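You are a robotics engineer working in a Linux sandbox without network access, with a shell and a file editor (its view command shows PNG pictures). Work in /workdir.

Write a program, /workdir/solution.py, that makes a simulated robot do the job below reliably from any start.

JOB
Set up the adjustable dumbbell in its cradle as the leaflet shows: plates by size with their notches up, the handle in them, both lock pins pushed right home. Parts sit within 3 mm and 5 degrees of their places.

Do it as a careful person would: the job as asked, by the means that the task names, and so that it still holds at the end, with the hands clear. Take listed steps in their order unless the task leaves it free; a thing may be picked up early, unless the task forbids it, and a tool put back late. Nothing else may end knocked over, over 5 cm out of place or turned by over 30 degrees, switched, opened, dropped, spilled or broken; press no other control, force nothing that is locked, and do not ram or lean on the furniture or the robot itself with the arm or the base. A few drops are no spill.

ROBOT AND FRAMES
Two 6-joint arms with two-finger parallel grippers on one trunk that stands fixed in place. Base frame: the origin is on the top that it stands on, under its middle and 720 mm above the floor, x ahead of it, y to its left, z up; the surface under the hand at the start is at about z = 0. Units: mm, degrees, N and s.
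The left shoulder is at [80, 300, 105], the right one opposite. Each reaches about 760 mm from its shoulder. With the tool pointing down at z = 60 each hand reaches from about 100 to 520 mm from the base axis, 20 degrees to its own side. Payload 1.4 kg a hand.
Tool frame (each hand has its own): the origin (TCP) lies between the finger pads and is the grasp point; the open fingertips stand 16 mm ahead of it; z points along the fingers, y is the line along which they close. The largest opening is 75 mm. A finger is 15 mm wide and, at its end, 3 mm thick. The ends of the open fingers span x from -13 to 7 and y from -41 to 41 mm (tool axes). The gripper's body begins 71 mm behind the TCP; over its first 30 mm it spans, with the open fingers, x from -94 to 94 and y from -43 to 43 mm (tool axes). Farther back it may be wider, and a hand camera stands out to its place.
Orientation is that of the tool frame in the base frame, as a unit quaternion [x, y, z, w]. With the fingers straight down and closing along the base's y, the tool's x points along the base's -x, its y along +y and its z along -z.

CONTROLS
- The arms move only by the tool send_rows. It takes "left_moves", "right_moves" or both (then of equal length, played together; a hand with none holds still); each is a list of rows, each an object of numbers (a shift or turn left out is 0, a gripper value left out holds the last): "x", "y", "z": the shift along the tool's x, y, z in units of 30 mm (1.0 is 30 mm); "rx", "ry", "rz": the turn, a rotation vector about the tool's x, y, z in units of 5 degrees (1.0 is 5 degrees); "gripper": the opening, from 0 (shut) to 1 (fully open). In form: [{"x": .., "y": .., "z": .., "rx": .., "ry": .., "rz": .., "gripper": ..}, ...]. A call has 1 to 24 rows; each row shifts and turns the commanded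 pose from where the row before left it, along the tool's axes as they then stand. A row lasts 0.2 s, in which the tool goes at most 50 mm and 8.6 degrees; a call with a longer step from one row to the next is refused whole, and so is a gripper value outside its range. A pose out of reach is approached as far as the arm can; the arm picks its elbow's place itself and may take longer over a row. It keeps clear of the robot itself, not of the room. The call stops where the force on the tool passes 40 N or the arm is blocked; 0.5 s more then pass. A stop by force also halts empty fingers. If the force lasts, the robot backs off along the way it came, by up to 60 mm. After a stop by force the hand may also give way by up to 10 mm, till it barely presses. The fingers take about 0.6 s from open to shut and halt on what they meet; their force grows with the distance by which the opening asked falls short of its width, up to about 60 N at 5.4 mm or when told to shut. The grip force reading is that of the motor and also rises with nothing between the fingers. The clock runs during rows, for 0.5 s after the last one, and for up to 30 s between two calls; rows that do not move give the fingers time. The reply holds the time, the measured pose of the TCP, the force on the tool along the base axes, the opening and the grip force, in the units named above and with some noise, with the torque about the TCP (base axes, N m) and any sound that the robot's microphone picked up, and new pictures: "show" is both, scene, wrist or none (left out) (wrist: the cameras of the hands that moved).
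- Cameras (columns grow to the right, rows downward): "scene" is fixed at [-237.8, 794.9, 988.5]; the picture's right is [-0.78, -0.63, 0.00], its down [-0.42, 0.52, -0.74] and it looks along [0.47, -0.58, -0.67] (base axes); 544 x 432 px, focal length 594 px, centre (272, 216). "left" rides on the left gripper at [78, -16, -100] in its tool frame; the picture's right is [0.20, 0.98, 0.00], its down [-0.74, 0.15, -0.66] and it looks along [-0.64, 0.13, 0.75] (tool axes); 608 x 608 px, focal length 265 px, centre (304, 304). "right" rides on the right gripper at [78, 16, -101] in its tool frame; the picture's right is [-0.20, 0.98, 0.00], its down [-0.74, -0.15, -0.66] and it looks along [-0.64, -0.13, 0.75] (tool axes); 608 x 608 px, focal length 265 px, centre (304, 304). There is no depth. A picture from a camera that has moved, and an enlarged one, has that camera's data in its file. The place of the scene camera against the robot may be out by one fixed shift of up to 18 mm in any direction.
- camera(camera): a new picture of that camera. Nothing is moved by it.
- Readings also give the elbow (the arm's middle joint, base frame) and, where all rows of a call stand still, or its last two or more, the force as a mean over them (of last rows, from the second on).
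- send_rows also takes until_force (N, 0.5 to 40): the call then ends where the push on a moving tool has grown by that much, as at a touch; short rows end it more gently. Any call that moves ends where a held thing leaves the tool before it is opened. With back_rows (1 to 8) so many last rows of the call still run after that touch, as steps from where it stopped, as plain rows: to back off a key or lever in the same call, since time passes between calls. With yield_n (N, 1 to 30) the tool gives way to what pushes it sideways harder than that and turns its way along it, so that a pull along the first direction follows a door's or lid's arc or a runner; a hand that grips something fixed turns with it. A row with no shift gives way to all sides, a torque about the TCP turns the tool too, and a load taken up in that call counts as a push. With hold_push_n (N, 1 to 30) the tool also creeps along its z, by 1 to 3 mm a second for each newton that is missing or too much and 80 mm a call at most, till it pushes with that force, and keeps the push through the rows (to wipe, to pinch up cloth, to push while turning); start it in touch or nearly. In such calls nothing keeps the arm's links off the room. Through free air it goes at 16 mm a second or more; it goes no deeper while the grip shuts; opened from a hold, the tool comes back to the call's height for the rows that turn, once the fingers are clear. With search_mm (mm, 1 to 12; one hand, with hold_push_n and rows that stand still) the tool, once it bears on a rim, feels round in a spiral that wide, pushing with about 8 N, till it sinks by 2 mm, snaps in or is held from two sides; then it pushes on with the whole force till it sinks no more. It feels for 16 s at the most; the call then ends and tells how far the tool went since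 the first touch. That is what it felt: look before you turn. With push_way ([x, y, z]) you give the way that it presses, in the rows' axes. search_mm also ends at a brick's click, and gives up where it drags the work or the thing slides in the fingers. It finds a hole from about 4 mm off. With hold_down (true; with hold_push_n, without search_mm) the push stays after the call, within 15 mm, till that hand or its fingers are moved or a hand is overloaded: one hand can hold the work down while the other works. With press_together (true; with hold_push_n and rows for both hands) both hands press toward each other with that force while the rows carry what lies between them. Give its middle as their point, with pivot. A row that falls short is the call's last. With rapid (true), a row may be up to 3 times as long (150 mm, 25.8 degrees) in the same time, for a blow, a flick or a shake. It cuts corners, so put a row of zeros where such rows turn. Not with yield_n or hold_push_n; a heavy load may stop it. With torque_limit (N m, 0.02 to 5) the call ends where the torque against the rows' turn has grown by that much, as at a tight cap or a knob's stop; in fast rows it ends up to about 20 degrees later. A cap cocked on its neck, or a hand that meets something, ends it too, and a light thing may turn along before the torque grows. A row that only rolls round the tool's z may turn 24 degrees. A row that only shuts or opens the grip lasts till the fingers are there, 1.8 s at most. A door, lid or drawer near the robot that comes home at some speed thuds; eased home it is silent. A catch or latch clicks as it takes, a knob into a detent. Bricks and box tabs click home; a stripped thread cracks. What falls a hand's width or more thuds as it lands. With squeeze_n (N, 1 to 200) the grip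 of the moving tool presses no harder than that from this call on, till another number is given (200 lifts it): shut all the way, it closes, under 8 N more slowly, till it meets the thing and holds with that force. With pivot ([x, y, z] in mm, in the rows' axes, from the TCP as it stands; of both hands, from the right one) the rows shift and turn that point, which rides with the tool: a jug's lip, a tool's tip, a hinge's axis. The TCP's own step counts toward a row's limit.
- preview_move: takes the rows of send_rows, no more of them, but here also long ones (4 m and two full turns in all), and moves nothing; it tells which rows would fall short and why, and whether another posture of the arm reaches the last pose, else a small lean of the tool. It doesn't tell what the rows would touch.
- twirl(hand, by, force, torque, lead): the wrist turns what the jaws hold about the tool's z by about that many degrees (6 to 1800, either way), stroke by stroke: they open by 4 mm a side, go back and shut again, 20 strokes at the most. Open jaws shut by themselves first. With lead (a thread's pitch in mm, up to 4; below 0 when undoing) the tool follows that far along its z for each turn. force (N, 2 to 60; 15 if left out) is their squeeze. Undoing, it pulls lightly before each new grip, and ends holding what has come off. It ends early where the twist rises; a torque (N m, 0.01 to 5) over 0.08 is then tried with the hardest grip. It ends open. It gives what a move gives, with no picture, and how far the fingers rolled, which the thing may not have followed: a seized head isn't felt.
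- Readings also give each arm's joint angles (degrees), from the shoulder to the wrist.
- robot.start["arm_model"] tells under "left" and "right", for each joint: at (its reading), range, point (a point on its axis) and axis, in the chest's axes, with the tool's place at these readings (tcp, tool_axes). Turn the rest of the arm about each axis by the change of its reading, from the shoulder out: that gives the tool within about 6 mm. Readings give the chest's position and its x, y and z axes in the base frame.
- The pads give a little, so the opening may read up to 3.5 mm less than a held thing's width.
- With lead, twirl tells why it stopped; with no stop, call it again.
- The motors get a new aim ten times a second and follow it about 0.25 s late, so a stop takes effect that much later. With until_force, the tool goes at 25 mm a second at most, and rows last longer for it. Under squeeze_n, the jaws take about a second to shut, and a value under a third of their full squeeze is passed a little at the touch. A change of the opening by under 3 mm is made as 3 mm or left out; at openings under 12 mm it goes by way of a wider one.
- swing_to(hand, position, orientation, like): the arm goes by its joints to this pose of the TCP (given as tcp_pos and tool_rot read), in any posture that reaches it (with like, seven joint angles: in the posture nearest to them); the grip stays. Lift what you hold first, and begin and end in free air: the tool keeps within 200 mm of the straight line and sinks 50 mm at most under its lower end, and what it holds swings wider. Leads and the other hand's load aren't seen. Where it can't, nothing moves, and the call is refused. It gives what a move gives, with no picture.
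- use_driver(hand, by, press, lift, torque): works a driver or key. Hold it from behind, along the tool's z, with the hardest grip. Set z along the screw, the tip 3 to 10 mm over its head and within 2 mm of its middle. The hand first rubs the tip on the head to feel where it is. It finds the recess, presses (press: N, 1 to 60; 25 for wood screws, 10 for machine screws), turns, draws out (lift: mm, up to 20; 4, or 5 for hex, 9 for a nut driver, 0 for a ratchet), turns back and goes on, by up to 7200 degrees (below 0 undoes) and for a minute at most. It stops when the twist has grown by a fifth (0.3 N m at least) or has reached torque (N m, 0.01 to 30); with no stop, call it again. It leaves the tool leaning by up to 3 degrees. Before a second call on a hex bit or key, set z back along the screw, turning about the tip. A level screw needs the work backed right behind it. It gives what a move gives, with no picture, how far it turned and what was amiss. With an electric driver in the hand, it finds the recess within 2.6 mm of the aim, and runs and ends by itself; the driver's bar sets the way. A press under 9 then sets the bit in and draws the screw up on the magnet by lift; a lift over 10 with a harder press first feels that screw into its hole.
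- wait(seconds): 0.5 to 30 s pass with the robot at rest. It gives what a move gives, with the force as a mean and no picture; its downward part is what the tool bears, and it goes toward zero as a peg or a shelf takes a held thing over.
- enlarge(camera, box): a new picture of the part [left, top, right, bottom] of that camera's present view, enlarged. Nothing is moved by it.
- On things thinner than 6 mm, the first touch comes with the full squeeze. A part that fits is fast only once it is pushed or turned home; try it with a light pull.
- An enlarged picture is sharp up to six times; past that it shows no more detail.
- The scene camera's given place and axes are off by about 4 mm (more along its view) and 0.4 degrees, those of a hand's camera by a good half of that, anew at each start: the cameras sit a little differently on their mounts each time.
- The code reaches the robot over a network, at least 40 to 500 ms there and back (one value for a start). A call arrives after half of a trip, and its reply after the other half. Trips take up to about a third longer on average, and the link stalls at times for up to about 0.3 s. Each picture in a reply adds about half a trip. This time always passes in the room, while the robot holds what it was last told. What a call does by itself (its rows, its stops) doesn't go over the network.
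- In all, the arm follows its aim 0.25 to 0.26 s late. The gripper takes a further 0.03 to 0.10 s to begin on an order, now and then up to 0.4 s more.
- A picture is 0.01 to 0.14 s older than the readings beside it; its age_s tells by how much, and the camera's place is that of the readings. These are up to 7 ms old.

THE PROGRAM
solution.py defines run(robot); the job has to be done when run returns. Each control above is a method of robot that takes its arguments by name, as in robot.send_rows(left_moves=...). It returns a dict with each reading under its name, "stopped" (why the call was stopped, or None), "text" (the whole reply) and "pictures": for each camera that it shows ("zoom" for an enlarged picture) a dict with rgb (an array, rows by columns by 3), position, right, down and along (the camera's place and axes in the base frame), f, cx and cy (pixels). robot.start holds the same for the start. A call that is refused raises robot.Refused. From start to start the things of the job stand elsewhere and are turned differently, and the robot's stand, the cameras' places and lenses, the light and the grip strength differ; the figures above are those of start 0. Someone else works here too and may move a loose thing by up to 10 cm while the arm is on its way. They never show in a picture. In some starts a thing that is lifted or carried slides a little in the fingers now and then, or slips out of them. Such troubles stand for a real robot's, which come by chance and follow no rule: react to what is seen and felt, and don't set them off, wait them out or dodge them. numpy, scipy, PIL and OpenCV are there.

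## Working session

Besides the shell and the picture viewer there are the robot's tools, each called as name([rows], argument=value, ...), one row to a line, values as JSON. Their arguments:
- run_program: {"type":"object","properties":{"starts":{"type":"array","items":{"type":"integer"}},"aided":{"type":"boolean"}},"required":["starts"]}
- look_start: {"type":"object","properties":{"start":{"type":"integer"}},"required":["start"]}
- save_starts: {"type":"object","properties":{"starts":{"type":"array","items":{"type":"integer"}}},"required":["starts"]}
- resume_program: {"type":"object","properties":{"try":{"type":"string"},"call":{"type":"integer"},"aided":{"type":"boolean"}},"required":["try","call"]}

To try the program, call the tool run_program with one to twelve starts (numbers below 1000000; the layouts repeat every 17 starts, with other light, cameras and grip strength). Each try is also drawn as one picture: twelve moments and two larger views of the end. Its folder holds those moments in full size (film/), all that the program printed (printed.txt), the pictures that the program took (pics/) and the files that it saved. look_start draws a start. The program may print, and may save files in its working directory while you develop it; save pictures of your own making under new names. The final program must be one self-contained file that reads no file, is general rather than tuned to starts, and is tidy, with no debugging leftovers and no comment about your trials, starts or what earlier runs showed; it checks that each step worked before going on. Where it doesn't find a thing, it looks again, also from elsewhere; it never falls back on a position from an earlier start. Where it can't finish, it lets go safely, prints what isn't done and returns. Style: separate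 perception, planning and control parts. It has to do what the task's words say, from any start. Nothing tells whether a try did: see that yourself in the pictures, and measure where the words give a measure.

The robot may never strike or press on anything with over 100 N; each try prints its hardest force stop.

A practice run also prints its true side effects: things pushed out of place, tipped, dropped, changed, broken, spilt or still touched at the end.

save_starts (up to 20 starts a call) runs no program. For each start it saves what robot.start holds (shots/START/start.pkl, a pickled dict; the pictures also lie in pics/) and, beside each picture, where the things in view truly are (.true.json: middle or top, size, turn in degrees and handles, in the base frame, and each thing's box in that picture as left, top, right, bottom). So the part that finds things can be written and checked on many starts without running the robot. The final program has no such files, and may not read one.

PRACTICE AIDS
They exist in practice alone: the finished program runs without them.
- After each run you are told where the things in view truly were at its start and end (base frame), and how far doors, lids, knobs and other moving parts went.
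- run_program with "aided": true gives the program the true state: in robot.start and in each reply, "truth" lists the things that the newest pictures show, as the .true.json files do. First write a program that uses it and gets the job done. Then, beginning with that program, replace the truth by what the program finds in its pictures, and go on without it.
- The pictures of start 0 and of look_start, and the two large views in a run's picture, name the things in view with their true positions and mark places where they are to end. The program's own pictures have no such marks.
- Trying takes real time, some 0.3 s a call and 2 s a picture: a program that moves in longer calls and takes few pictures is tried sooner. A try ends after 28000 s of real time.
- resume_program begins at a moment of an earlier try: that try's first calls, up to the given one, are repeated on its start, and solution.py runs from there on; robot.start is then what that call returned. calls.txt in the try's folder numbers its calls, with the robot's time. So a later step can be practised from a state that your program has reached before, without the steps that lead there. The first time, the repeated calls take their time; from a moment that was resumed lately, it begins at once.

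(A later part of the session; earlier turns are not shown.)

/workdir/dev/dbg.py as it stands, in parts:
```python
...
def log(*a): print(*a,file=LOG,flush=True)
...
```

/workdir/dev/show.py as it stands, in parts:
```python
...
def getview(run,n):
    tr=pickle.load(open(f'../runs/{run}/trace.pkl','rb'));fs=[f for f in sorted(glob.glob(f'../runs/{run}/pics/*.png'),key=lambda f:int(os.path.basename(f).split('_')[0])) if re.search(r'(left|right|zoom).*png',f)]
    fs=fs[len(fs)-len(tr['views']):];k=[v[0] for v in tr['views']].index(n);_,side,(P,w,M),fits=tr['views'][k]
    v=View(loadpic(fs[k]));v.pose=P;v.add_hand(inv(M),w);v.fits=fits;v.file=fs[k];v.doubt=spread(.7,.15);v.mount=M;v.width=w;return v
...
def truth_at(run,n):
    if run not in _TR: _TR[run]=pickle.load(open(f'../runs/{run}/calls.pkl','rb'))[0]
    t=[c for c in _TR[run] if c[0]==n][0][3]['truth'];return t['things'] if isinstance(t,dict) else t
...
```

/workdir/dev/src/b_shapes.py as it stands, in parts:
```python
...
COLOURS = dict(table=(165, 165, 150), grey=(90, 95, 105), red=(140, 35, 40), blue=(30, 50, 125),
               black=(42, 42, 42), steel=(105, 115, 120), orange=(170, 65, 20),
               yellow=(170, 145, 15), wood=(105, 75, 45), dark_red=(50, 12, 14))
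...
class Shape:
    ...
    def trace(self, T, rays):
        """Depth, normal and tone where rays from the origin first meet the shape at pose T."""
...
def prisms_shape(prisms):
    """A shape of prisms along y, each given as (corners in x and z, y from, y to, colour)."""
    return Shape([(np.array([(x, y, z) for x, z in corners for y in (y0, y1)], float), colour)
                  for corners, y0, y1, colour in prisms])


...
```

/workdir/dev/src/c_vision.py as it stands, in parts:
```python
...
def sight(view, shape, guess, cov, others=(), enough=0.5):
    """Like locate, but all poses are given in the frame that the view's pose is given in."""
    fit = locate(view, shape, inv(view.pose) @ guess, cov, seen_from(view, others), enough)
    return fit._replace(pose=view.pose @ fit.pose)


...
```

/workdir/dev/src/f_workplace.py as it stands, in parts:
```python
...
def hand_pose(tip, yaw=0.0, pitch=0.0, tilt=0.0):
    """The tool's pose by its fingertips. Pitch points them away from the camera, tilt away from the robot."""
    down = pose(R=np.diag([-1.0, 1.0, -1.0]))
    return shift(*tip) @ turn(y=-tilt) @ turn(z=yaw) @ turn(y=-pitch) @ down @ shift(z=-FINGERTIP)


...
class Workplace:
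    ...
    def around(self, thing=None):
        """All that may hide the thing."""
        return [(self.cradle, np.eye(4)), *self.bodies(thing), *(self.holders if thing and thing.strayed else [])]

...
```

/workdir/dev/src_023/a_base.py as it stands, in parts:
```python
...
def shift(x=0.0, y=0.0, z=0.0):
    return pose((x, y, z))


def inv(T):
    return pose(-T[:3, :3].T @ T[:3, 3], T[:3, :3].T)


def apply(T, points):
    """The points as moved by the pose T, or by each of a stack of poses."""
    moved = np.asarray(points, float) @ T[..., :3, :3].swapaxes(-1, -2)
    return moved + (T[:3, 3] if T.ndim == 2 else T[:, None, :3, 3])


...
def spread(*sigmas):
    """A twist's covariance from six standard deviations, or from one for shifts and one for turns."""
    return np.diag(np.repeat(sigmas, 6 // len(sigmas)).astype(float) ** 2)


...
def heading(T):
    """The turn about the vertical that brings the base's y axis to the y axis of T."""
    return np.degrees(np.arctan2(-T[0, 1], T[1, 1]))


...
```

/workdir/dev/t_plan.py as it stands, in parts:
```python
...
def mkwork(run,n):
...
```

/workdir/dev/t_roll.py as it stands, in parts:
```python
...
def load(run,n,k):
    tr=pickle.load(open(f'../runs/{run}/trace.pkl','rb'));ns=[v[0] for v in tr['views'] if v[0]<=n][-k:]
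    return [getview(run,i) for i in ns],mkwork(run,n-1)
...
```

run_program(starts=[421,422,423,424,425,426,427,428], aided=true)

```text
start 421: the program ran to its end; ended at 295 s after 171 calls; force stops 0; side effects: none; picture: runs/030_start421/film.png
truly, at the start (base frame, mm): large weight plate middle [455.0, 312.0, 57.0], turned -90.0 degrees; large weight plate middle [455.0, 198.0, 57.0], turned -90.0 degrees; medium weight plate middle [455.0, 350.0, 51.0], turned -90.0 degrees; medium weight plate middle [455.0, 236.0, 51.0], turned -90.0 degrees; small weight plate middle [455.0, 160.0, 45.0], turned -90.0 degrees; small weight plate middle [455.0, 274.0, 45.0], turned -90.0 degrees; lock pin middle [230.0, 268.0, 12.0], turned -1.0 degrees; large weight plate middle [455.0, -390.0, 57.0], turned -90.0 degrees; large weight plate middle [455.0, -276.0, 57.0], turned -90.0 degrees; medium weight plate middle [455.0, -238.0, 51.0], turned -90.0 degrees; medium weight plate middle [455.0, -352.0, 51.0], turned -90.0 degrees; small weight plate middle [455.0, -200.0, 45.0], turned -90.0 degrees; small weight plate middle [455.0, -314.0, 45.0], turned -90.0 degrees; lock pin middle [230.0, -308.0, 12.0], turned -179.0 degrees; dumbbell handle middle [182.0, -30.0, 40.0], turned -107.0 degrees; steel handle weight middle [230.0, 495.0, 50.0], turned -90.0 degrees
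truly, at the end (base frame, mm): large weight plate middle [455.0, 312.0, 57.0], turned -90.0 degrees; large weight plate middle [455.0, 198.0, 57.0], turned -90.0 degrees; medium weight plate middle [455.0, 350.0, 51.0], turned -90.0 degrees; medium weight plate middle [455.0, 236.0, 51.0], turned -90.0 degrees; small weight plate middle [350.0, 133.0, 62.0], turned -90.0 degrees; small weight plate middle [350.0, 119.0, 62.0], turned -90.0 degrees; lock pin middle [230.0, 268.0, 12.0], turned -1.0 degrees; large weight plate middle [455.0, -390.0, 57.0], turned -90.0 degrees; large weight plate middle [455.0, -276.0, 57.0], turned -90.0 degrees; medium weight plate middle [455.0, -238.0, 51.0], turned -90.0 degrees; medium weight plate middle [455.0, -352.0, 51.0], turned -90.0 degrees; small weight plate middle [455.0, -200.0, 45.0], turned -90.0 degrees; small weight plate middle [455.0, -314.0, 45.0], turned -90.0 degrees; lock pin middle [230.0, -308.0, 12.0], turned -179.0 degrees; dumbbell handle middle [163.0, -24.0, 40.0], turned -133.0 degrees; dumbbell leaflet middle [645.0, -24.0, 133.0], turned -92.0 degrees
Trouble: the red plate was dropped on purpose.
Trouble: the red plate was dropped on purpose.
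halted

start 422: the program ran to its end; ended at 201 s after 103 calls; force stops 0; side effects: db plate l5 is still touched; picture: runs/030_start422/film.png
truly, at the start (base frame, mm): large weight plate middle [455.0, 312.0, 57.0], turned -90.0 degrees; large weight plate middle [455.0, 198.0, 57.0], turned -90.0 degrees; medium weight plate middle [455.0, 350.0, 51.0], turned -90.0 degrees; medium weight plate middle [455.0, 236.0, 51.0], turned -90.0 degrees; small weight plate middle [455.0, 160.0, 45.0], turned -90.0 degrees; small weight plate middle [455.0, 274.0, 45.0], turned -90.0 degrees; lock pin middle [230.0, 268.0, 12.0], turned -1.0 degrees; large weight plate middle [455.0, -390.0, 57.0], turned -90.0 degrees; large weight plate middle [455.0, -276.0, 57.0], turned -90.0 degrees; medium weight plate middle [455.0, -238.0, 51.0], turned -90.0 degrees; medium weight plate middle [455.0, -352.0, 51.0], turned -90.0 degrees; small weight plate middle [455.0, -200.0, 45.0], turned -90.0 degrees; small weight plate middle [455.0, -314.0, 45.0], turned -90.0 degrees; lock pin middle [230.0, -308.0, 12.0], turned -179.0 degrees; dumbbell handle middle [138.0, -9.0, 40.0], turned 96.0 degrees; steel handle weight middle [230.0, 495.0, 50.0], turned -90.0 degrees
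truly, at the end (base frame, mm): large weight plate middle [455.0, 312.0, 57.0], turned -90.0 degrees; large weight plate middle [455.0, 198.0, 57.0], turned -90.0 degrees; medium weight plate middle [455.0, 350.0, 51.0], turned -90.0 degrees; medium weight plate middle [455.0, 236.0, 51.0], turned -90.0 degrees; small weight plate middle [343.0, 124.0, 225.0], turned 32.0 degrees; small weight plate middle [455.0, 274.0, 45.0], turned -90.0 degrees; lock pin middle [230.0, 268.0, 12.0], turned -1.0 degrees; large weight plate middle [455.0, -390.0, 57.0], turned -90.0 degrees; large weight plate middle [455.0, -276.0, 57.0], turned -90.0 degrees; medium weight plate middle [455.0, -238.0, 51.0], turned -90.0 degrees; medium weight plate middle [455.0, -352.0, 51.0], turned -90.0 degrees; small weight plate middle [455.0, -200.0, 45.0], turned -90.0 degrees; small weight plate middle [455.0, -314.0, 45.0], turned -90.0 degrees; lock pin middle [230.0, -308.0, 12.0], turned -179.0 degrees; dumbbell handle middle [138.0, -9.0, 40.0], turned 96.0 degrees; dumbbell leaflet middle [627.0, 4.0, 133.0], turned -90.0 degrees
Trouble: there is no way to take the red plate and put it down.
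Trouble: there is no way to take the red plate and put it down.
Trouble: there is no way to take the red plate and put it down.
Trouble: there is no way to take the red plate and put it down.
Trouble: there is no way to take the red plate and put it down.
Trouble: there is no way to take the red plate and put it down.
Trouble: there is no way to take the red plate and put it down.
Trouble: there is no way to take the red plate and put it down.
Trouble: there is no way to take the red plate and put it down.
Trouble: there is no way to take the red plate and put it down.
Trouble: there is no way to take the red plate and put it down.
Trouble: there is no way to take the red plate and put it down.
Trouble: there is no way to take the red plate and put it down.
Trouble: there is no way to take the red plate and put it down.
Trouble: there is no way to take the red plate and put it down.
Trouble: there is no way to take the red plate and put it down.
Not done: seat a red plate in slot 6 of the left end; seat a red plate in slot 5 of the left end; seat a red plate in slot 6 of the right end; seat a red plate in slot 5 of the right end; seat a blue plate in slot 4 of the left end; seat a blue plate in slot 3 of the left end; seat a blue plate in slot 4 of the right end; seat a blue plate in slot 3 of the right end; seat a black plate in slot 2 of the left end; seat a black plate in slot 1 of the left end; seat a black plate in slot 2 of the right end; seat a black plate in slot 1 of the right end; lay the handle in the plates; push the left lock pin home; push the right lock pin home.

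start 423: the program ran to its end; ended at 460 s after 234 calls; force stops 2, the hardest at 46 N; side effects: none; picture: runs/030_start423/film.png
truly, at the start (base frame, mm): large weight plate middle [455.0, 312.0, 57.0], turned -90.0 degrees; large weight plate middle [455.0, 198.0, 57.0], turned -90.0 degrees; medium weight plate middle [455.0, 350.0, 51.0], turned -90.0 degrees; medium weight plate middle [455.0, 236.0, 51.0], turned -90.0 degrees; small weight plate middle [455.0, 160.0, 45.0], turned -90.0 degrees; small weight plate middle [455.0, 274.0, 45.0], turned -90.0 degrees; lock pin middle [230.0, 268.0, 12.0], turned -1.0 degrees; large weight plate middle [455.0, -390.0, 57.0], turned -90.0 degrees; large weight plate middle [455.0, -276.0, 57.0], turned -90.0 degrees; medium weight plate middle [455.0, -238.0, 51.0], turned -90.0 degrees; medium weight plate middle [455.0, -352.0, 51.0], turned -90.0 degrees; small weight plate middle [455.0, -200.0, 45.0], turned -90.0 degrees; small weight plate middle [455.0, -314.0, 45.0], turned -90.0 degrees; lock pin middle [230.0, -308.0, 12.0], turned -179.0 degrees; dumbbell handle middle [148.0, -12.0, 40.0], turned -82.0 degrees; steel handle weight middle [230.0, 495.0, 50.0], turned -90.0 degrees
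truly, at the end (base frame, mm): large weight plate middle [455.0, 312.0, 57.0], turned -90.0 degrees; large weight plate middle [455.0, 197.0, 57.0], turned -90.0 degrees; medium weight plate middle [455.0, 350.0, 51.0], turned -90.0 degrees; medium weight plate middle [455.0, 236.0, 51.0], turned -90.0 degrees; small weight plate middle [350.0, 132.0, 62.0], turned 90.0 degrees; small weight plate middle [351.0, 119.0, 62.0], turned -90.0 degrees; lock pin middle [230.0, 268.0, 12.0], turned -1.0 degrees; large weight plate middle [455.0, -390.0, 57.0], turned -90.0 degrees; large weight plate middle [455.0, -276.0, 57.0], turned -90.0 degrees; medium weight plate middle [455.0, -238.0, 51.0], turned -90.0 degrees; medium weight plate middle [455.0, -352.0, 51.0], turned -90.0 degrees; small weight plate middle [455.0, -200.0, 45.0], turned -90.0 degrees; small weight plate middle [455.0, -314.0, 45.0], turned -90.0 degrees; lock pin middle [230.0, -308.0, 12.0], turned -179.0 degrees; dumbbell handle middle [148.0, -12.0, 40.0], turned -82.0 degrees; dumbbell leaflet middle [628.0, 32.0, 133.0], turned -90.0 degrees
Trouble: the red plate was dropped on purpose.
Trouble: the left arm did not get there (stopped in row 3 (left hand): the force on the tool passed its limit at 46 N (the readings are from after the stop); the commanded pose is now the measured one).
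Trouble: the red plate is not where it was.
Trouble: the red plate is not where it was.
Trouble: the red plate is not where it was.
Trouble: the left arm did not get there (stopped in row 8 (left hand): the force on the tool passed its limit at 44 N (the readings are from after the stop); the commanded pose is now the measured one).
Trouble: the red plate was dropped on purpose.
halted

start 424: the program ran to its end; ended at 376 s after 195 calls; force stops 0; side effects: none; picture: runs/030_start424/film.png
truly, at the start (base frame, mm): large weight plate middle [455.0, 312.0, 57.0], turned -90.0 degrees; large weight plate middle [455.0, 198.0, 57.0], turned -90.0 degrees; medium weight plate middle [455.0, 350.0, 51.0], turned -90.0 degrees; medium weight plate middle [455.0, 236.0, 51.0], turned -90.0 degrees; small weight plate middle [455.0, 160.0, 45.0], turned -90.0 degrees; small weight plate middle [455.0, 274.0, 45.0], turned -90.0 degrees; lock pin middle [230.0, 268.0, 12.0], turned -1.0 degrees; large weight plate middle [455.0, -390.0, 57.0], turned -90.0 degrees; large weight plate middle [455.0, -276.0, 57.0], turned -90.0 degrees; medium weight plate middle [455.0, -238.0, 51.0], turned -90.0 degrees; medium weight plate middle [455.0, -352.0, 51.0], turned -90.0 degrees; small weight plate middle [455.0, -200.0, 45.0], turned -90.0 degrees; small weight plate middle [455.0, -314.0, 45.0], turned -90.0 degrees; lock pin middle [230.0, -308.0, 12.0], turned -179.0 degrees; dumbbell handle middle [229.0, -9.0, 40.0], turned -94.0 degrees; steel handle weight middle [230.0, 495.0, 50.0], turned -90.0 degrees
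truly, at the end (base frame, mm): large weight plate middle [455.0, 312.0, 57.0], turned -90.0 degrees; large weight plate middle [455.0, 198.0, 57.0], turned -90.0 degrees; medium weight plate middle [455.0, 350.0, 51.0], turned -90.0 degrees; medium weight plate middle [455.0, 236.0, 51.0], turned -90.0 degrees; small weight plate middle [350.0, 133.0, 62.0], turned 90.0 degrees; small weight plate middle [349.0, 119.0, 62.0], turned -90.0 degrees; lock pin middle [230.0, 268.0, 12.0], turned -1.0 degrees; large weight plate middle [455.0, -390.0, 57.0], turned -90.0 degrees; large weight plate middle [455.0, -276.0, 57.0], turned -90.0 degrees; medium weight plate middle [455.0, -238.0, 51.0], turned -90.0 degrees; medium weight plate middle [455.0, -352.0, 51.0], turned -90.0 degrees; small weight plate middle [455.0, -200.0, 45.0], turned -90.0 degrees; small weight plate middle [455.0, -314.0, 45.0], turned -90.0 degrees; lock pin middle [230.0, -308.0, 12.0], turned -179.0 degrees; dumbbell handle middle [208.0, -8.0, 40.0], turned -110.0 degrees; dumbbell leaflet middle [629.0, -20.0, 133.0], turned -90.0 degrees
Trouble: the red plate is not where it was.
Trouble: the red plate was dropped on purpose.
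halted

start 425: the program ran to its end; ended at 354 s after 182 calls; force stops 1, the hardest at 61 N; side effects: none; picture: runs/030_start425/film.png
truly, at the start (base frame, mm): large weight plate middle [455.0, 312.0, 57.0], turned -90.0 degrees; large weight plate middle [455.0, 198.0, 57.0], turned -90.0 degrees; medium weight plate middle [455.0, 350.0, 51.0], turned -90.0 degrees; medium weight plate middle [455.0, 236.0, 51.0], turned -90.0 degrees; small weight plate middle [455.0, 160.0, 45.0], turned -90.0 degrees; small weight plate middle [455.0, 274.0, 45.0], turned -90.0 degrees; lock pin middle [230.0, 268.0, 12.0], turned -1.0 degrees; large weight plate middle [455.0, -390.0, 57.0], turned -90.0 degrees; large weight plate middle [455.0, -276.0, 57.0], turned -90.0 degrees; medium weight plate middle [455.0, -238.0, 51.0], turned -90.0 degrees; medium weight plate middle [455.0, -352.0, 51.0], turned -90.0 degrees; small weight plate middle [455.0, -200.0, 45.0], turned -90.0 degrees; small weight plate middle [455.0, -314.0, 45.0], turned -90.0 degrees; lock pin middle [230.0, -308.0, 12.0], turned -179.0 degrees; dumbbell handle middle [182.0, -49.0, 40.0], turned -88.0 degrees; steel handle weight middle [230.0, 495.0, 50.0], turned -90.0 degrees
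truly, at the end (base frame, mm): large weight plate middle [455.0, 312.0, 57.0], turned -90.0 degrees; large weight plate middle [448.0, 198.0, 57.0], turned -91.0 degrees; medium weight plate middle [455.0, 350.0, 51.0], turned -90.0 degrees; medium weight plate middle [450.0, 236.0, 51.0], turned -90.0 degrees; small weight plate middle [350.0, 133.0, 62.0], turned -90.0 degrees; small weight plate middle [683.0, 262.0, 40.0], turned -84.0 degrees; lock pin middle [230.0, 268.0, 12.0], turned -1.0 degrees; large weight plate middle [455.0, -390.0, 57.0], turned -90.0 degrees; large weight plate middle [455.0, -276.0, 57.0], turned -90.0 degrees; medium weight plate middle [455.0, -238.0, 51.0], turned -90.0 degrees; medium weight plate middle [455.0, -352.0, 51.0], turned -90.0 degrees; small weight plate middle [455.0, -200.0, 45.0], turned -90.0 degrees; small weight plate middle [455.0, -314.0, 45.0], turned -90.0 degrees; lock pin middle [230.0, -308.0, 12.0], turned -179.0 degrees; dumbbell handle middle [182.0, -49.0, 40.0], turned -88.0 degrees; dumbbell leaflet middle [654.0, -27.0, 133.0], turned -90.0 degrees
Trouble: the red plate was dropped on purpose.
Trouble: the left arm did not get there (stopped in row 15 (left hand): the force on the tool passed its limit at 61 N (the readings are from after the stop); the commanded pose is now the measured one).
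Trouble: the red plate has its notch elsewhere.
Trouble: the red plate was dropped on purpose.
Trouble: the red plate lies where the hand has no room.
Trouble: the red plate lies where the hand has no room.
Trouble: the red plate lies where the hand has no room.
Trouble: the red plate lies where the hand has no room.
Trouble: the red plate lies where the hand has no room.
Trouble: the red plate lies where the hand has no room.
Trouble: the red plate lies where the hand has no room.
Not done: seat a red plate in slot 5 of the left end; seat a red plate in slot 6 of the right end; seat a red plate in slot 5 of the right end; seat a blue plate in slot 4 of the left end; seat a blue plate in slot 3 of the left end; seat a blue plate in slot 4 of the right end; seat a blue plate in slot 3 of the right end; seat a black plate in slot 2 of the left end; seat a black plate in slot 1 of the left end; seat a black plate in slot 2 of the right end; seat a black plate in slot 1 of the right end; lay the handle in the plates; push the left lock pin home; push the right lock pin home.

start 426: the program ran to its end; ended at 273 s after 130 calls; force stops 1, the hardest at 44 N; side effects: none; picture: runs/030_start426/film.png
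truly, at the start (base frame, mm): large weight plate middle [455.0, 312.0, 57.0], turned -90.0 degrees; large weight plate middle [455.0, 198.0, 57.0], turned -90.0 degrees; medium weight plate middle [455.0, 350.0, 51.0], turned -90.0 degrees; medium weight plate middle [455.0, 236.0, 51.0], turned -90.0 degrees; small weight plate middle [455.0, 160.0, 45.0], turned -90.0 degrees; small weight plate middle [455.0, 274.0, 45.0], turned -90.0 degrees; lock pin middle [230.0, 268.0, 12.0], turned -1.0 degrees; large weight plate middle [455.0, -390.0, 57.0], turned -90.0 degrees; large weight plate middle [455.0, -276.0, 57.0], turned -90.0 degrees; medium weight plate middle [455.0, -238.0, 51.0], turned -90.0 degrees; medium weight plate middle [455.0, -352.0, 51.0], turned -90.0 degrees; small weight plate middle [455.0, -200.0, 45.0], turned -90.0 degrees; small weight plate middle [455.0, -314.0, 45.0], turned -90.0 degrees; lock pin middle [230.0, -308.0, 12.0], turned -179.0 degrees; dumbbell handle middle [189.0, -31.0, 40.0], turned -65.0 degrees; steel handle weight middle [230.0, 495.0, 50.0], turned -90.0 degrees
truly, at the end (base frame, mm): large weight plate middle [455.0, 312.0, 57.0], turned -90.0 degrees; large weight plate middle [455.0, 203.0, 57.0], turned -90.0 degrees; medium weight plate middle [455.0, 350.0, 51.0], turned -90.0 degrees; medium weight plate middle [455.0, 236.0, 51.0], turned -90.0 degrees; small weight plate middle [225.0, 141.0, 5.0], turned 83.0 degrees; small weight plate middle [455.0, 274.0, 45.0], turned -90.0 degrees; lock pin middle [230.0, 268.0, 12.0], turned -1.0 degrees; large weight plate middle [455.0, -390.0, 57.0], turned -90.0 degrees; large weight plate middle [455.0, -276.0, 57.0], turned -90.0 degrees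; medium weight plate middle [455.0, -238.0, 51.0], turned -90.0 degrees; medium weight plate middle [455.0, -352.0, 51.0], turned -90.0 degrees; small weight plate middle [455.0, -200.0, 45.0], turned -90.0 degrees; small weight plate middle [455.0, -314.0, 45.0], turned -90.0 degrees; lock pin middle [230.0, -308.0, 12.0], turned -179.0 degrees; dumbbell handle middle [219.0, -44.0, 40.0], turned -72.0 degrees; dumbbell leaflet middle [638.0, -41.0, 133.0], turned -94.0 degrees
Trouble: the red plate was dropped on purpose.
Trouble: the left arm did not get there (out of reach).
Trouble: the left arm did not get there (out of reach).
Trouble: the left arm did not get there (stopped in row 7 (left hand): the force on the tool passed its limit at 44 N (the readings are from after the stop); the commanded pose is now the measured one).
Trouble: the red plate is not where it was.
Trouble: the red plate was missed by the grip.
Trouble: the red plate is not where it was.
Trouble: the red plate is not where it was.
Not done: seat a red plate in slot 6 of the left end; seat a red plate in slot 5 of the left end; seat a red plate in slot 6 of the right end; seat a red plate in slot 5 of the right end; seat a blue plate in slot 4 of the left end; seat a blue plate in slot 3 of the left end; seat a blue plate in slot 4 of the right end; seat a blue plate in slot 3 of the right end; seat a black plate in slot 2 of the left end; seat a black plate in slot 1 of the left end; seat a black plate in slot 2 of the right end; seat a black plate in slot 1 of the right end; lay the handle in the plates; push the left lock pin home; push the right lock pin home.

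start 427: the program ran to its end; ended at 470 s after 235 calls; force stops 0; side effects: none; picture: runs/030_start427/film.png
truly, at the start (base frame, mm): large weight plate middle [455.0, 262.0, 57.0], turned -90.0 degrees; large weight plate middle [455.0, 148.0, 57.0], turned -90.0 degrees; medium weight plate middle [455.0, 300.0, 51.0], turned -90.0 degrees; medium weight plate middle [455.0, 186.0, 51.0], turned -90.0 degrees; small weight plate middle [455.0, 110.0, 45.0], turned -90.0 degrees; small weight plate middle [455.0, 224.0, 45.0], turned -90.0 degrees; lock pin middle [230.0, 218.0, 12.0], turned -1.0 degrees; large weight plate middle [455.0, -440.0, 57.0], turned -90.0 degrees; large weight plate middle [455.0, -326.0, 57.0], turned -90.0 degrees; medium weight plate middle [455.0, -288.0, 51.0], turned -90.0 degrees; medium weight plate middle [455.0, -402.0, 51.0], turned -90.0 degrees; small weight plate middle [455.0, -250.0, 45.0], turned -90.0 degrees; small weight plate middle [455.0, -364.0, 45.0], turned -90.0 degrees; lock pin middle [230.0, -358.0, 12.0], turned -179.0 degrees; dumbbell handle middle [249.0, -92.0, 40.0], turned 87.0 degrees; white rope cord middle [417.0, 515.0, 3.0]
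truly, at the end (base frame, mm): large weight plate middle [455.0, 262.0, 57.0], turned -90.0 degrees; large weight plate middle [456.0, 148.0, 57.0], turned -90.0 degrees; medium weight plate middle [455.0, 300.0, 51.0], turned -90.0 degrees; medium weight plate middle [455.0, 186.0, 51.0], turned -90.0 degrees; small weight plate middle [351.0, 83.0, 62.0], turned -90.0 degrees; small weight plate middle [351.0, 69.0, 62.0], turned -90.0 degrees; lock pin middle [230.0, 218.0, 12.0], turned -1.0 degrees; large weight plate middle [455.0, -440.0, 57.0], turned -90.0 degrees; large weight plate middle [455.0, -326.0, 57.0], turned -90.0 degrees; medium weight plate middle [455.0, -288.0, 51.0], turned -90.0 degrees; small weight plate middle [455.0, -250.0, 45.0], turned -90.0 degrees; small weight plate middle [455.0, -364.0, 45.0], turned -90.0 degrees; lock pin middle [230.0, -358.0, 12.0], turned -179.0 degrees; dumbbell handle middle [248.0, -96.0, 40.0], turned 88.0 degrees; dumbbell leaflet middle [626.0, -145.0, 133.0], turned -91.0 degrees; steel handle weight middle [230.0, 445.0, 50.0], turned -90.0 degrees
Trouble: the red plate was dropped on purpose.
Trouble: the red plate was missed by the grip.
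Trouble: the red plate was missed by the grip.
Trouble: the red plate is not where it was.
Trouble: the red plate was dropped on purpose.
halted

start 428: the program ran to its end; ended at 307 s after 164 calls; force stops 0; side effects: none; picture: runs/030_start428/film.png
truly, at the start (base frame, mm): large weight plate middle [455.0, 312.0, 57.0], turned -90.0 degrees; large weight plate middle [455.0, 198.0, 57.0], turned -90.0 degrees; medium weight plate middle [455.0, 350.0, 51.0], turned -90.0 degrees; medium weight plate middle [455.0, 236.0, 51.0], turned -90.0 degrees; small weight plate middle [455.0, 160.0, 45.0], turned -90.0 degrees; small weight plate middle [455.0, 274.0, 45.0], turned -90.0 degrees; lock pin middle [230.0, 268.0, 12.0], turned -1.0 degrees; large weight plate middle [455.0, -390.0, 57.0], turned -90.0 degrees; large weight plate middle [455.0, -276.0, 57.0], turned -90.0 degrees; medium weight plate middle [455.0, -238.0, 51.0], turned -90.0 degrees; medium weight plate middle [455.0, -352.0, 51.0], turned -90.0 degrees; small weight plate middle [455.0, -200.0, 45.0], turned -90.0 degrees; small weight plate middle [455.0, -314.0, 45.0], turned -90.0 degrees; lock pin middle [230.0, -308.0, 12.0], turned -179.0 degrees; dumbbell handle middle [203.0, -51.0, 40.0], turned 68.0 degrees; steel handle weight middle [230.0, 495.0, 50.0], turned -90.0 degrees
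truly, at the end (base frame, mm): large weight plate middle [455.0, 317.0, 57.0], turned -90.0 degrees; large weight plate middle [455.0, 198.0, 57.0], turned -90.0 degrees; medium weight plate middle [455.0, 350.0, 51.0], turned -90.0 degrees; medium weight plate middle [455.0, 236.0, 51.0], turned -90.0 degrees; small weight plate middle [350.0, 133.0, 62.0], turned -90.0 degrees; small weight plate middle [350.0, 119.0, 62.0], turned 90.0 degrees; lock pin middle [230.0, 268.0, 12.0], turned -1.0 degrees; large weight plate middle [455.0, -390.0, 57.0], turned -90.0 degrees; large weight plate middle [455.0, -276.0, 57.0], turned -90.0 degrees; medium weight plate middle [455.0, -238.0, 51.0], turned -90.0 degrees; medium weight plate middle [455.0, -352.0, 51.0], turned -90.0 degrees; small weight plate middle [455.0, -200.0, 45.0], turned -90.0 degrees; small weight plate middle [455.0, -314.0, 45.0], turned -90.0 degrees; lock pin middle [230.0, -308.0, 12.0], turned -179.0 degrees; dumbbell handle middle [203.0, -51.0, 40.0], turned 68.0 degrees; dumbbell leaflet middle [644.0, -25.0, 133.0], turned -93.0 degrees
Trouble: the red plate was dropped on purpose.
Trouble: the red plate was dropped on purpose.
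halted
```

```bash
cd /workdir/dev && cat > lg.sh <<'P'
#!/bin/bash
grep -h "^SCEN\|TROUBLE\|^ plan\|^ stray\|^DROP\|STOPPED" ../runs/$1/log.txt | grep -v "on purpose" | sed -e 's/array(//g; s/  */ /g; s/\[ /[/g; s/stopped in row.*limit at/F/; s/(the readings.*one//; s/.normal., //; s/ of the left//g' | cut -c1-${2:-175} | uniq | head -${3:-40}
P
chmod +x lg.sh; for s in 421 422 423 425; do echo "--- $s"; ./lg.sh 030_start$s 175 18; done
```

```text
--- 421
SCENARIO {'6': ('drop', (6, 4, 80, 3, -8, 0)), '5': ('drop', (-6, 7, 60, 0, 10, 0))}
DROP 31 [112. 185. 119. 3. -8. -1.]
 stray 39 red plate 3 ([147.9, 116.5, 5.3, -70.1, 68. , -67.4]), [-0. , 0.01, -1. ]), 'up', [1. , 0.04, -0. ]), 'true-est [-1.9 1.5 -0.3] y14.0 t90')
 plan 1 grasp [26. -13. 3. -54. 54. 78.] 28.0 tool [151. 91. 18. -3. 160. 1.] rest [-130. 160. 5. -42. -101. 101.]
 plan 25 grasp [-26. 13. 16. 94. 94. -49.] 28.0 tool [-160. 171. 18. -148. -61. -47.] rest [-10. 265. 40. 0. 0. 0.]
DROP 115 [100. 303. 105. -1. 10. 0.]
 stray 123 red plate 3 None
 stray 125 red plate 4 None
 stray 127 red plate 5 ([-14.5, 221.3, 6.1, -76.5, -54.4, 53.1]), [-0. , 0.03, -1. ]), 'up', [-0.94, 0.35, 0.01]), 'true-est [-0.5 0.7 -1.1] y174.0 t90')
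 plan 4 grasp [26. -13. 17. -94. -94. -49.] 28.0 tool [-21. 251. 19. 27. 143. -6.] rest [-10. 265. 40. 0. 0. 180.]
--- 422
SCENARIO {'6': ('believe', (0, 0, 0, 0, 180, 0), True), '5': ('believe', (70, 40, 0, 0, 0, 20), False)}
 plan 1 grasp [27. 0. -29. 0. -40. 0.] 10.0 tool [79. 180. 73. 1. 140. -0.] rest [-10. 265. 40. -113. -25. -113.]
 plan 18 grasp [-40. 0. -3. 0. 80. 0.] 10.0 tool [-9. 262. 80. -37. 166. 3.] rest [-10. 265. 40. 0. 45. 0.]
 plan 15 grasp [-30. 0. 26. 0. 125. 0.] 10.0 tool [-11. 265. 80. 0. 170. 0.] rest [-10. 265. 40. 0. 0. 0.]
TROUBLE 99 there is no way to take the red plate and put it down
--- 423
SCENARIO {'6': ('late', (0, -4, 40, 0, 12, 0)), '5': ('late', (0, 0, 9, 0, 14, 0))}
DROP 33 [-1. 150. 100. 0. 12. -0.]
 stray 41 red plate 3 ([5.5, 208.2, 10.6, 61.9, 76.9, 66.5]), [0.01, 0.13, 0.99]), 'up', [1. , 0.08, -0.02]), 'true-est [-0.5 -0.2 -0.6] y90.0 t91')
 plan 1 grasp [26. 13. -1. 43. 43. -82.] 28.0 tool [2. 235. 20. -9. 146. -8.] rest [-130. 160. 5. 85. -35. -35.]
 plan 25 grasp [-26. 13. 16. 94. 94. -49.] 28.0 tool [-160. 167. 18. -148. -61. -47.] rest [-10. 265. 40. 0. 0. 0.]
 go 68 l [-165. 165. 23.] err [-3.1 -6. 78.1 -0.3 -4.5 -1.7] F [-0.7 0.5 6.3] w 41.8 STOPPED F 46 N  q [87. 6. 121. 78. 121. -41.]
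TROUBLE 68 the left arm did not get there (F 46 N )
 plan 24 grasp [26. 13. 17. 94. -94. 49.] 28.0 tool [-126. 130. 15. -54. 135. 16.] rest [-10. 265. 40. 0. 0. 25.]
TROUBLE 74 the red plate is not where it was
 stray 81 red plate 3 ([-131.5, 162.2, 11.4, 79.4, -30.4, -41.8]), [0.15, 0.03, 0.99]), 'up', [-0.72, -0.68, 0.13]), 'true-est [-0.5 -0.2 -6.4] y82.0 t90')
 plan 22 grasp [-26. 13. 17. 94. -94. 49.] 28.0 tool [-160. 170. 28. -55. 145. 20.] rest [-10. 265. 40. 0. 0. 0.]
TROUBLE 85 the red plate is not where it was
 stray 92 red plate 3 ([-132.5, 162.1, 9.9, 81. , -32.5, -42.5]), [0.12, 0. , 0.99]), 'up', [-0.74, -0.66, 0.09]), 'true-est [0.5 -0.1 -4.9] y82.0 t90')
 plan 21 grasp [26. 12. 19. 101. -101. 42.] 28.0 tool [-128. 130. 21. -49. 134. 23.] rest [-10. 265. 40. 0. 0. 25.]
TROUBLE 96 the red plate is not where it was
 stray 103 red plate 3 ([-133.3, 162.6, 9.4, 77.9, -36.1, -40.4]), [0.09, 0.07, 0.99]), 'up', [-0.76, -0.64, 0.11]), 'true-est [1.3 -0.6 -4.4] y82.0 t90')
 plan 22 grasp [26. 13. 16. 94. 94. -49.] 28.0 tool [-127. 134. 25. -155. -57. -40.] rest [-10. 265. 40. 0. 0. 25.]
 go 109 l [-126. 129. 29.] err [-13. -9.7 43.9 -0.9 2.3 -2.6] F [0.4 -0.7 1.4] w 41.8 STOPPED F 44 N  q [76. 11. 113. 71. 112. -58.]
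--- 425
SCENARIO {'6': ('drop', (-8, -6, 70, 0, -15, 0)), '5': ('drop', (8, -6, 90, 2, -10, 0))}
DROP 31 [95. 176. 109. 0. -14. -0.]
 stray 39 red plate 3 ([160.6, 179.9, 42.1, 2.7, 36.7, -1. ]), [0.03, 1. , 0.04]), 'up', [0.6 , -0.05, 0.8 ]), 'true-est [-0.6 -0.9 -0.1] y-92.0 t80')
 plan 2 grasp [-30. 0. 26. 0. 125. 0.] 10.0 tool [152. 179. 81. 3. 162. 3.] rest [-10. 265. 40. 0. 0. 0.]
 go 50 l [153. 179. 225.] err [25.7 -13.2 -167.2 -85.1 30.8 9.8] F [-4.2 -0.8 2.7] w 9.6 STOPPED F 61 N  q [-2. 66. 55. 55. 8. 31.]
TROUBLE 51 the left arm did not get there (F 61 N )
 plan 1 grasp [-30. 0. 28. 0. 125. -0.] 10.0 tool [179. 166. 58. 29. -125. 107.] rest [-10. 265. 40. 0. 0. 0.]
 plan 1 grasp [-46. 0. 15. -0. 115. 0.] 10.0 tool [-13. 148. 150. -0. 160. -1.] rest [-10. 265. 40. 0. 45. 0.]
TROUBLE 85 the red plate has its notch elsewhere
 plan 15 grasp [-30. 0. 26. 0. 125. 0.] 10.0 tool [-9. 265. 80. 0. 170. 0.] rest [-10. 265. 40. 0. 0. 0.]
DROP 136 [104. 285. 130. 2. -9. 2.]
 stray 144 red plate 3 ([333.1, 282.7, 41.4, 4.7, -139.8, 4.5]), [-0.08, 1. , -0.04]), 'up', [-0.64, -0.08, -0.76]), 'true-est [-0.1 -0.7 -1.4] y-84.0 t0')
TROUBLE 144 the red plate lies where the hand has no room
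 stray 150 red plate 3 ([336.3, 282.2, 40.1, -0.8, 0.1, 5.1]), [-0.09, 1. , -0.01]), 'up', [0. , 0.01, 1. ]), 'true-est [-3.3 -0.2 -0.1] y-84.0 t0')
TROUBLE 150 the red plate lies where the hand has no room
 stray 156 red plate 3 ([335.6, 283.3, 42.8, -3.6, 32.5, 5.3]), [-0.1 , 0.99, -0.03]), 'up', [0.53, 0.08, 0.84]), 'true-est [-2.6 -1.3 -2.8] y-84.0 t0')
TROUBLE 156 the red plate lies where the hand has no room
 stray 162 red plate 3 ([334.3, 282.7, 43. , -2.4, 29.9, 5.8]), [-0.11, 0.99, -0.01]), 'up', [0.5 , 0.07, 0.87]), 'true-est [-1.3 -0.7 -3. ] y-84.0 t0')
```

```bash
cd /workdir/dev && for s in 424 426 427 428; do echo "--- $s"; ./lg.sh 030_start$s 175 28; done
```

```text
--- 424
SCENARIO {'6': ('believe', (0, 0, 0, 0, 90, 0), True), '5': ('late', (4, 3, 70, 0, -10, 0))}
 plan 1 grasp [-29. 0. -27. 0. 50. 0.] 10.0 tool [80. 180. 73. 1. 140. -0.] rest [-10. 265. 40. 0. 90. 0.]
 plan 16 grasp [-40. 0. -3. 0. 80. 0.] 10.0 tool [-6. 264. 80. 0. 170. 0.] rest [-10. 265. 40. 0. 45. 0.]
 plan 15 grasp [-30. 0. 26. 0. 125. 0.] 10.0 tool [-10. 263. 80. 0. 170. 0.] rest [-10. 265. 40. 0. 0. 0.]
TROUBLE 70 the red plate is not where it was
 stray 77 red plate 3 ([-4.5, 262.3, 40.1, -1.6, -44.9, -1.8]), [0.04, 1. , -0.01]), 'up', [-0.71, 0.04, 0.71]), 'true-est [-1.5 0.7 -0.1] y-92.0 t45')
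 plan 20 grasp [26. 0. 30. -0. -145. -0.] 10.0 tool [-7. 263. 80. 3. 170. -1.] rest [-130. 160. 40. 0. 0. 180.]
DROP 134 [2. 143. 131. -0. -9. 0.]
 stray 142 red plate 3 ([-43.2, 91.4, 51.5, -79.4, -52.4, 48.9]), [0.03, 0.02, -1. ]), 'up', [-0.91, 0.42, -0.02]), 'true-est [1.2 -0.4 -0.5] y74.0 t90')
 plan 13 grasp [-26. -13. 17. -94. -94. -49.] 28.0 tool [-70. 75. 63. 32. 141. -8.] rest [-10. 265. 40. -0. -0. -155.]
--- 426
SCENARIO {'6': ('drop', (0, -7, 100, 0, -12, 0)), '5': ('late', (50, 80, 110, 0, -6, 0))}
DROP 31 [108. 174. 142. -0. -12. -1.]
 stray 39 red plate 3 ([167.1, 165.7, 17.6, 60.9, 112.8, 98.4]), [0.32, 0. , 0.95]), 'up', [0.67, 0.71, -0.23]), 'true-est [-1.1 1.3 -0.6] y0.0 t102')
 stray 39 blue plate 3 None
 stray 41 blue plate 4 None
 stray 43 blue plate 5 ([104.3, 374.8, 53.8, 6.1, 0.2, 5.7]), [-0.1 , 0.99, 0.11]), 'up', [0.01, -0.11, 0.99]), 'true-est [0.7 -4.8 -2.8] y-90.0 t0')
 plan 1 grasp [26. 13. -1. 43. 43. -82.] 28.0 tool [153. 183. 36. -57. 152. 29.] rest [-130. 160. 5. 85. -35. -35.]
 go 55 l [148. 184. 178.] err [39.9 -37.1 -9. 62.4 -9. -34.8] F [-2.1 2.3 -2.9] w 28.8 STOPPED out of reach q [38. 62. 30. 77. 172. 27.]
TROUBLE 56 the left arm did not get there (out of reach)
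 plan 1 grasp [27. 12. -7. 43. 43. -82.] 28.0 tool [188. 147. 169. 6. 107. 78.] rest [-130. 160. 5. 85. -35. -35.]
 go 58 l [-106. 146. 62.] err [294.1 -2.6 147. 14.5 -88.7 122.3] F [-0.2 -0.1 -3.6] w 28.8 STOPPED out of reach q [38. 66. 12. 83. 171. 11.]
TROUBLE 59 the left arm did not get there (out of reach)
 plan 1 grasp [27. 12. -7. 43. 43. -82.] 28.0 tool [188. 144. 209. 15. 109. 82.] rest [-130. 160. 5. 85. -35. -35.]
 plan 24 grasp [-26. 13. 16. 94. 94. -49.] 28.0 tool [-160. 167. 18. -148. -61. -47.] rest [-10. 265. 40. 0. 0. 0.]
 go 78 l [-156. 168. 15.] err [5. -8.6 44.1 -0.3 -4.4 -2.7] F [-0.1 0.7 5.6] w 41.8 STOPPED F 44 N  q [82. 8. 128. 65. 120. -44.]
TROUBLE 78 the left arm did not get there (F 44 N )
 plan 22 grasp [26. 13. 17. 94. -94. 49.] 28.0 tool [-121. 129. 15. -54. 135. 17.] rest [-10. 265. 40. 0. 0. 25.]
TROUBLE 84 the red plate is not where it was
 stray 91 red plate 3 ([-126.6, 160.1, 5.6, -42.8, -100.8, 99.3]), [0.01, 0.01, -1. ]), 'up', [-0.72, -0.69, -0.01]), 'true-est [-0.4 -0.1 -0.6] y82.0 t90')
 plan 24 grasp [26. -13. 16. -94. 94. 49.] 28.0 tool [-156. 168. 19. -148. -59. -48.] rest [-10. 265. 40. 0. 0. 180.]
TROUBLE 103 the red plate was missed by the grip
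 stray 111 red plate 3 ([-125. , 160.8, 5.5, -42.7, -100.8, 99.6]), [0.01, 0.01, -1. ]), 'up', [-0.72, -0.69, -0.01]), 'true-est [-0. 0.2 -0.5] y83.0 t90')
 plan 22 grasp [-26. -13. 17. -94. -94. -49.] 28.0 tool [-119. 130. 18. -55. 135. 18.] rest [-10. 265. 40. -0. -0. -155.]
TROUBLE 115 the red plate is not where it was
 stray 122 red plate 3 ([-125.8, 161.9, 9.2, 81.6, -32.8, -41.3]), [0.1 , 0. , 0.99]), 'up', [-0.74, -0.67, 0.08]), 'true-est [0.8 -0.9 -4.2] y83.0 t90')
 plan 23 grasp [-26. 13. 17. 94. -94. 49.] 28.0 tool [-155. 170. 25. -53. 142. 20.] rest [-10. 265. 40. 0. 0. 0.]
TROUBLE 126 the red plate is not where it was
--- 427
SCENARIO {'6': ('late', (40, 20, 100, 0, -10, 0)), '5': ('late', (10, -8, 60, 0, 0, 0))}
DROP 35 [37. 175. 162. 0. -10. 0.]
 stray 43 red plate 3 ([106.6, 196.4, 53.3, -21.3, 89.1, -21.3]), [-0. , 0.89, -0.46]), 'up', [1. , -0. , -0.02]), 'true-est [-0.6 0.6 1.7] y-90.0 t90')
 plan 14 grasp [-40. 0. -3. 0. 80. 0.] 10.0 tool [104. 215. 89. -4. 166. -40.] rest [-10. 265. 40. 0. 45. 0.]
TROUBLE 54 the red plate was missed by the grip
 stray 61 red plate 3 ([106. , 197.6, 53. , -21.5, 88.7, -21.1]), [-0.01, 0.89, -0.46]), 'up', [1. , 0. , -0.01]), 'true-est [-0. -0.6 2. ] y-90.0 t90')
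 plan 13 grasp [-40. 0. -3. 0. 80. 0.] 10.0 tool [104. 216. 88. -4. 166. -40.] rest [-10. 265. 40. 0. 45. 0.]
TROUBLE 72 the red plate was missed by the grip
 stray 79 red plate 3 ([106.4, 193.2, 54.1, -15.8, 89.7, -16.1]), [0. , 0.94, -0.35]), 'up', [1. , -0.01, -0.01]), 'true-est [-0.4 -0.2 0.9] y-90.0 t90')
 plan 10 grasp [-39. 0. -7. 0. 65. 0.] 10.0 tool [100. 207. 90. -6. 154. -27.] rest [-10. 265. 40. 0. 90. 0.]
TROUBLE 83 the red plate is not where it was
 stray 90 red plate 3 ([109.3, 178.1, 42.4, -0.4, 90.4, -0.5]), [0. , 1. , -0.01]), 'up', [1. , -0. , -0.01]), 'true-est [-1.3 1.9 2.6] y-90.0 t90')
 plan 1 grasp [-29. 0. -27. 0. 50. 0.] 10.0 tool [82. 178. 72. -0. 140. -1.] rest [-10. 265. 40. 0. 90. 0.]
 plan 16 grasp [-40. 0. -3. 0. 80. 0.] 10.0 tool [-9. 266. 80. 0. 170. 0.] rest [-10. 265. 40. 0. 45. 0.]
 plan 15 grasp [-30. 0. 26. 0. 125. 0.] 10.0 tool [-10. 264. 80. 0. 170. 0.] rest [-10. 265. 40. 0. 0. 0.]
DROP 180 [9. 131. 122. 0. 0. -0.]
 stray 188 red plate 3 ([-58.2, 97. , 54.1, -74.7, -51.1, 53.9]), [-0.06, 0.03, -1. ]), 'up', [-0.93, 0.37, 0.07]), 'true-est [0.2 0. -1.1] y151.0 t86')
 plan 11 grasp [-26. -13. 17. -94. -94. -49.] 28.0 tool [-83. 79. 68. 28. 146. -7.] rest [-10. 265. 40. -0. -0. -155.]
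--- 428
SCENARIO {'6': ('drop', (3, 6, 50, -3, -5, 0)), '5': ('drop', (-3, -8, 100, 0, -20, 0))}
DROP 31 [110. 186. 90. -3. -4. -2.]
 stray 39 red plate 3 ([149. , 110.2, 5.2, -24. , 114.6, -114.1]), [-0., 0., -1.]), 'up', [0.4 , -0.92, -0. ]), 'true-est [-2. 1.8 -0.2] y-49.0 t90')
 plan 3 grasp [24. -13. -11. -96. -62. -8.] 31.5 tool [123. 110. 18. -84. 123. 27.] rest [-10. 265. 40. 69. -0. 166.]
 plan 15 grasp [-30. 0. 26. 0. 125. 0.] 10.0 tool [-14. 264. 80. 0. 170. -0.] rest [-10. 265. 40. 0. 0. 0.]
DROP 112 [97. 287. 142. 0. -20. 0.]
 stray 120 red plate 3 ([38.2, 328.7, 40.2, -31.6, -84.8, -12.2]), [0.46, 0.86, -0.22]), 'up', [-0.88, 0.47, -0. ]), 'true-est [-1.2 -2.7 -0.2] y-118.0 t90')
 plan 6 grasp [26. 0. 30. -0. -145. -0.] 10.0 tool [14. 348. 66. 24. 124. -30.] rest [-10. 265. 40. -0. -0. -155.]
```

```bash
cd /workdir/dev && export OMP_NUM_THREADS=1 && cat > t_leaf.py <<'P'
from t_plan import *
COLOURS['paper']=(255,255,245)
LEAFLET=prisms_shape([([(0,0),(193,0),(193,265)],-210,210,'paper')])
for run in sys.argv[1:]:
    tr=pickle.load(open(f'../runs/{run}/trace.pkl','rb'));calls=pickle.load(open(f'../runs/{run}/calls.pkl','rb'))[0];seen={};out=[]
    for n,side,(P,wd,M),fits in tr['views']:
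        tool=P@inv(M);sg=1 if side=='left' else -1
        if np.linalg.norm(tool[:3,3]-hand_pose((-20,sg*170,230),-60*sg,55,20)[:3,3])>12 or seen.get(side,0)>=1: continue
        v=getview(run,n)
        if v.f>300: continue
        seen[side]=seen.get(side,0)+1
        t=[x for x in truth_at(run,n) if 'dumbbell leaflet' in x['name']]
        w=mkwork(run,n);b=inv(w.arms[1].calibration.base)[:3,3];C=np.array([350,min((-20,-70,-120),key=lambda y:abs(y-b[1])),0.])
        t0=time.time();f=sight(v,LEAFLET,shift(190,-10),spread(12,45,.1,.1,.1,2.5),w.around(),enough=.5)
        c=apply(f.pose,[96.5,0,132])
        out.append('%s %.2f %d err %s %.1f'%(side[0],f.support,f.count,t and (c-(t[0]['centre']-C))[:2].round(),t and heading(f.pose)-t[0]['yaw']-90))
    print(run,out)
P
python3 -W ignore t_leaf.py 029_start40{1,2,3,4,5,6} 026_start30{1,2,3,4} > /tmp/f.txt & python3 -W ignore t_leaf.py 029_start4{07,08,09,10,11,12} 026_start30{5,6,7,8} > /tmp/u.txt; wait; cat /tmp/f.txt /tmp/u.txt; grep -A12 "^ plan 14" ../runs/030_start427/log.txt | grep -v orient | cut -c1-150; grep "grip" ../runs/030_start427/log.txt | head -8
```

```text
029_start401 ['l 0.59 392 err [-20.  -5.] -3.1', 'r 0.34 378 err [21.  7.] -0.1']
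029_start402 ['l 0.35 397 err [-23. -43.] 2.6', 'r 0.35 420 err [20. 63.] -0.8']
029_start403 ['l 0.27 411 err [  6. -50.] 0.3', 'r 0.28 414 err [ 7. 59.] -0.1']
029_start404 ['l 0.34 403 err [ 5. -8.] -2.3', 'r 0.30 422 err [ 6. 55.] 0.2']
029_start405 ['l 0.29 405 err [  7. -50.] 0.1', 'r 0.36 412 err [ 6. 37.] -0.2']
029_start406 ['l 0.29 371 err [-21. -35.] 2.4', 'r 0.38 334 err [  7. -74.] 0.0']
026_start301 ['l 0.32 397 err [ 5. -7.] -2.3', 'r 0.28 413 err [ 6. 59.] -0.3']
026_start302 ['l 0.28 415 err [  6. -51.] 0.4', 'r 0.35 400 err [-22.  40.] -2.3']
026_start303 ['l 0.30 401 err [  6. -50.] 0.1', 'r 0.32 418 err [ 6. 37.] -0.2']
026_start304 ['l 0.29 335 err [  6. -38.] 0.1', 'r 0.54 413 err [-23.   4.] 3.5']
029_start407 ['l 0.34 399 err [ 5. -7.] -2.1', 'r 0.36 419 err [22. 64.] -0.1']
029_start408 ['l 0.39 416 err [ 21. -46.] 0.1', 'r 0.28 314 err [  5. -26.] 0.3']
029_start409 ['l 0.30 416 err [  4. -53.] 0.6', 'r 0.36 405 err [21. 10.] 2.3']
029_start410 ['l 0.52 427 err [-17.  -7.] -4.0', 'r 0.45 316 err [22. 42.] 0.5']
029_start411 ['l 0.40 403 err [ 5. -9.] -2.2', 'r 0.27 415 err [ 6. 61.] -0.2']
029_start412 ['l 0.28 403 err [  5. -27.] 0.4', 'r 0.38 388 err [-23.  23.] 0.4']
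 plan 14 grasp [-40.   0.  -3.   0.  80.   0.] 10.0 tool [104. 215.  89.  -4. 166. -40.] rest [-10. 265.  40.   0.  45.   0.]
  go 44 l [100. 228. 185.] err [ 1.   0.   1.7 -0.1 -0.   0. ] F [ 0.8 -0.7  0.4] w 26.7 
  sight 45 red 0.56 88 [105.8 196.6  53.4 -22.1  89.2 -21.7] true-est [0.2 0.4 1.6] y-90.0 t90
  go 46 l [ 99. 229. 115.] err [-1.2 -0.9 -4.1  0.1  0.3 -0.2] F [ 1.  -0.9  0.2] w 26.7 
  sight 47 red 0.56 81 [105.7 197.8  53.3 -23.6  89.7 -21.1] true-est [ 0.3 -0.8  1.7] y-90.0 t90
  go 48 l [102. 221.  97.] err [-0.5  0.   1.1 -0.   0.2  0.3] F [ 1.3 -0.1  0.7] w 26.7 
  sight 49 red 0.53 79 [104.  197.5  53.4 -23.2  90.  -20.7] true-est [ 2.  -0.5  1.6] y-90.0 t90
  go 50 l [102. 216.  89.] err [-1.3  2.2 -0.4  0.4  0.5  0.2] F [0.  0.  0.4] w 26.7 
  grip 52 0 20.7 
  grip 53 27 26.7 
  grip 32 0 9.6 
  grip 36 16 15.6 ['heard: thud']
  grip 52 0 20.7 
  grip 53 27 26.7 
TROUBLE 54 the red plate was missed by the grip
  grip 70 0 16.2 
  grip 71 19 19.5 
TROUBLE 72 the red plate was missed by the gripTraceback (most recent call last):
  File "/workdir/dev/t_leaf.py", line 16, in <module>
    out.append('%s %.2f %d err %s %.1f'%(side[0],f.support,f.count,t and (c-(t[0]['centre']-C))[:2].round(),t and heading(f.pose)-t[0]['yaw']-90))
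               ~~~~~~~~~~~~~~~~~~~~~~~~^~~~~~~~~~~~~~~~~~~~~~~~~~~~~~~~~~~~~~~~~~~~~~~~~~~~~~~~~~~~~~~~~~~~~~~~~~~~~~~~~~~~~~~~~~~~~~~~~~~~~~~~~~
TypeError: must be real number, not list
```

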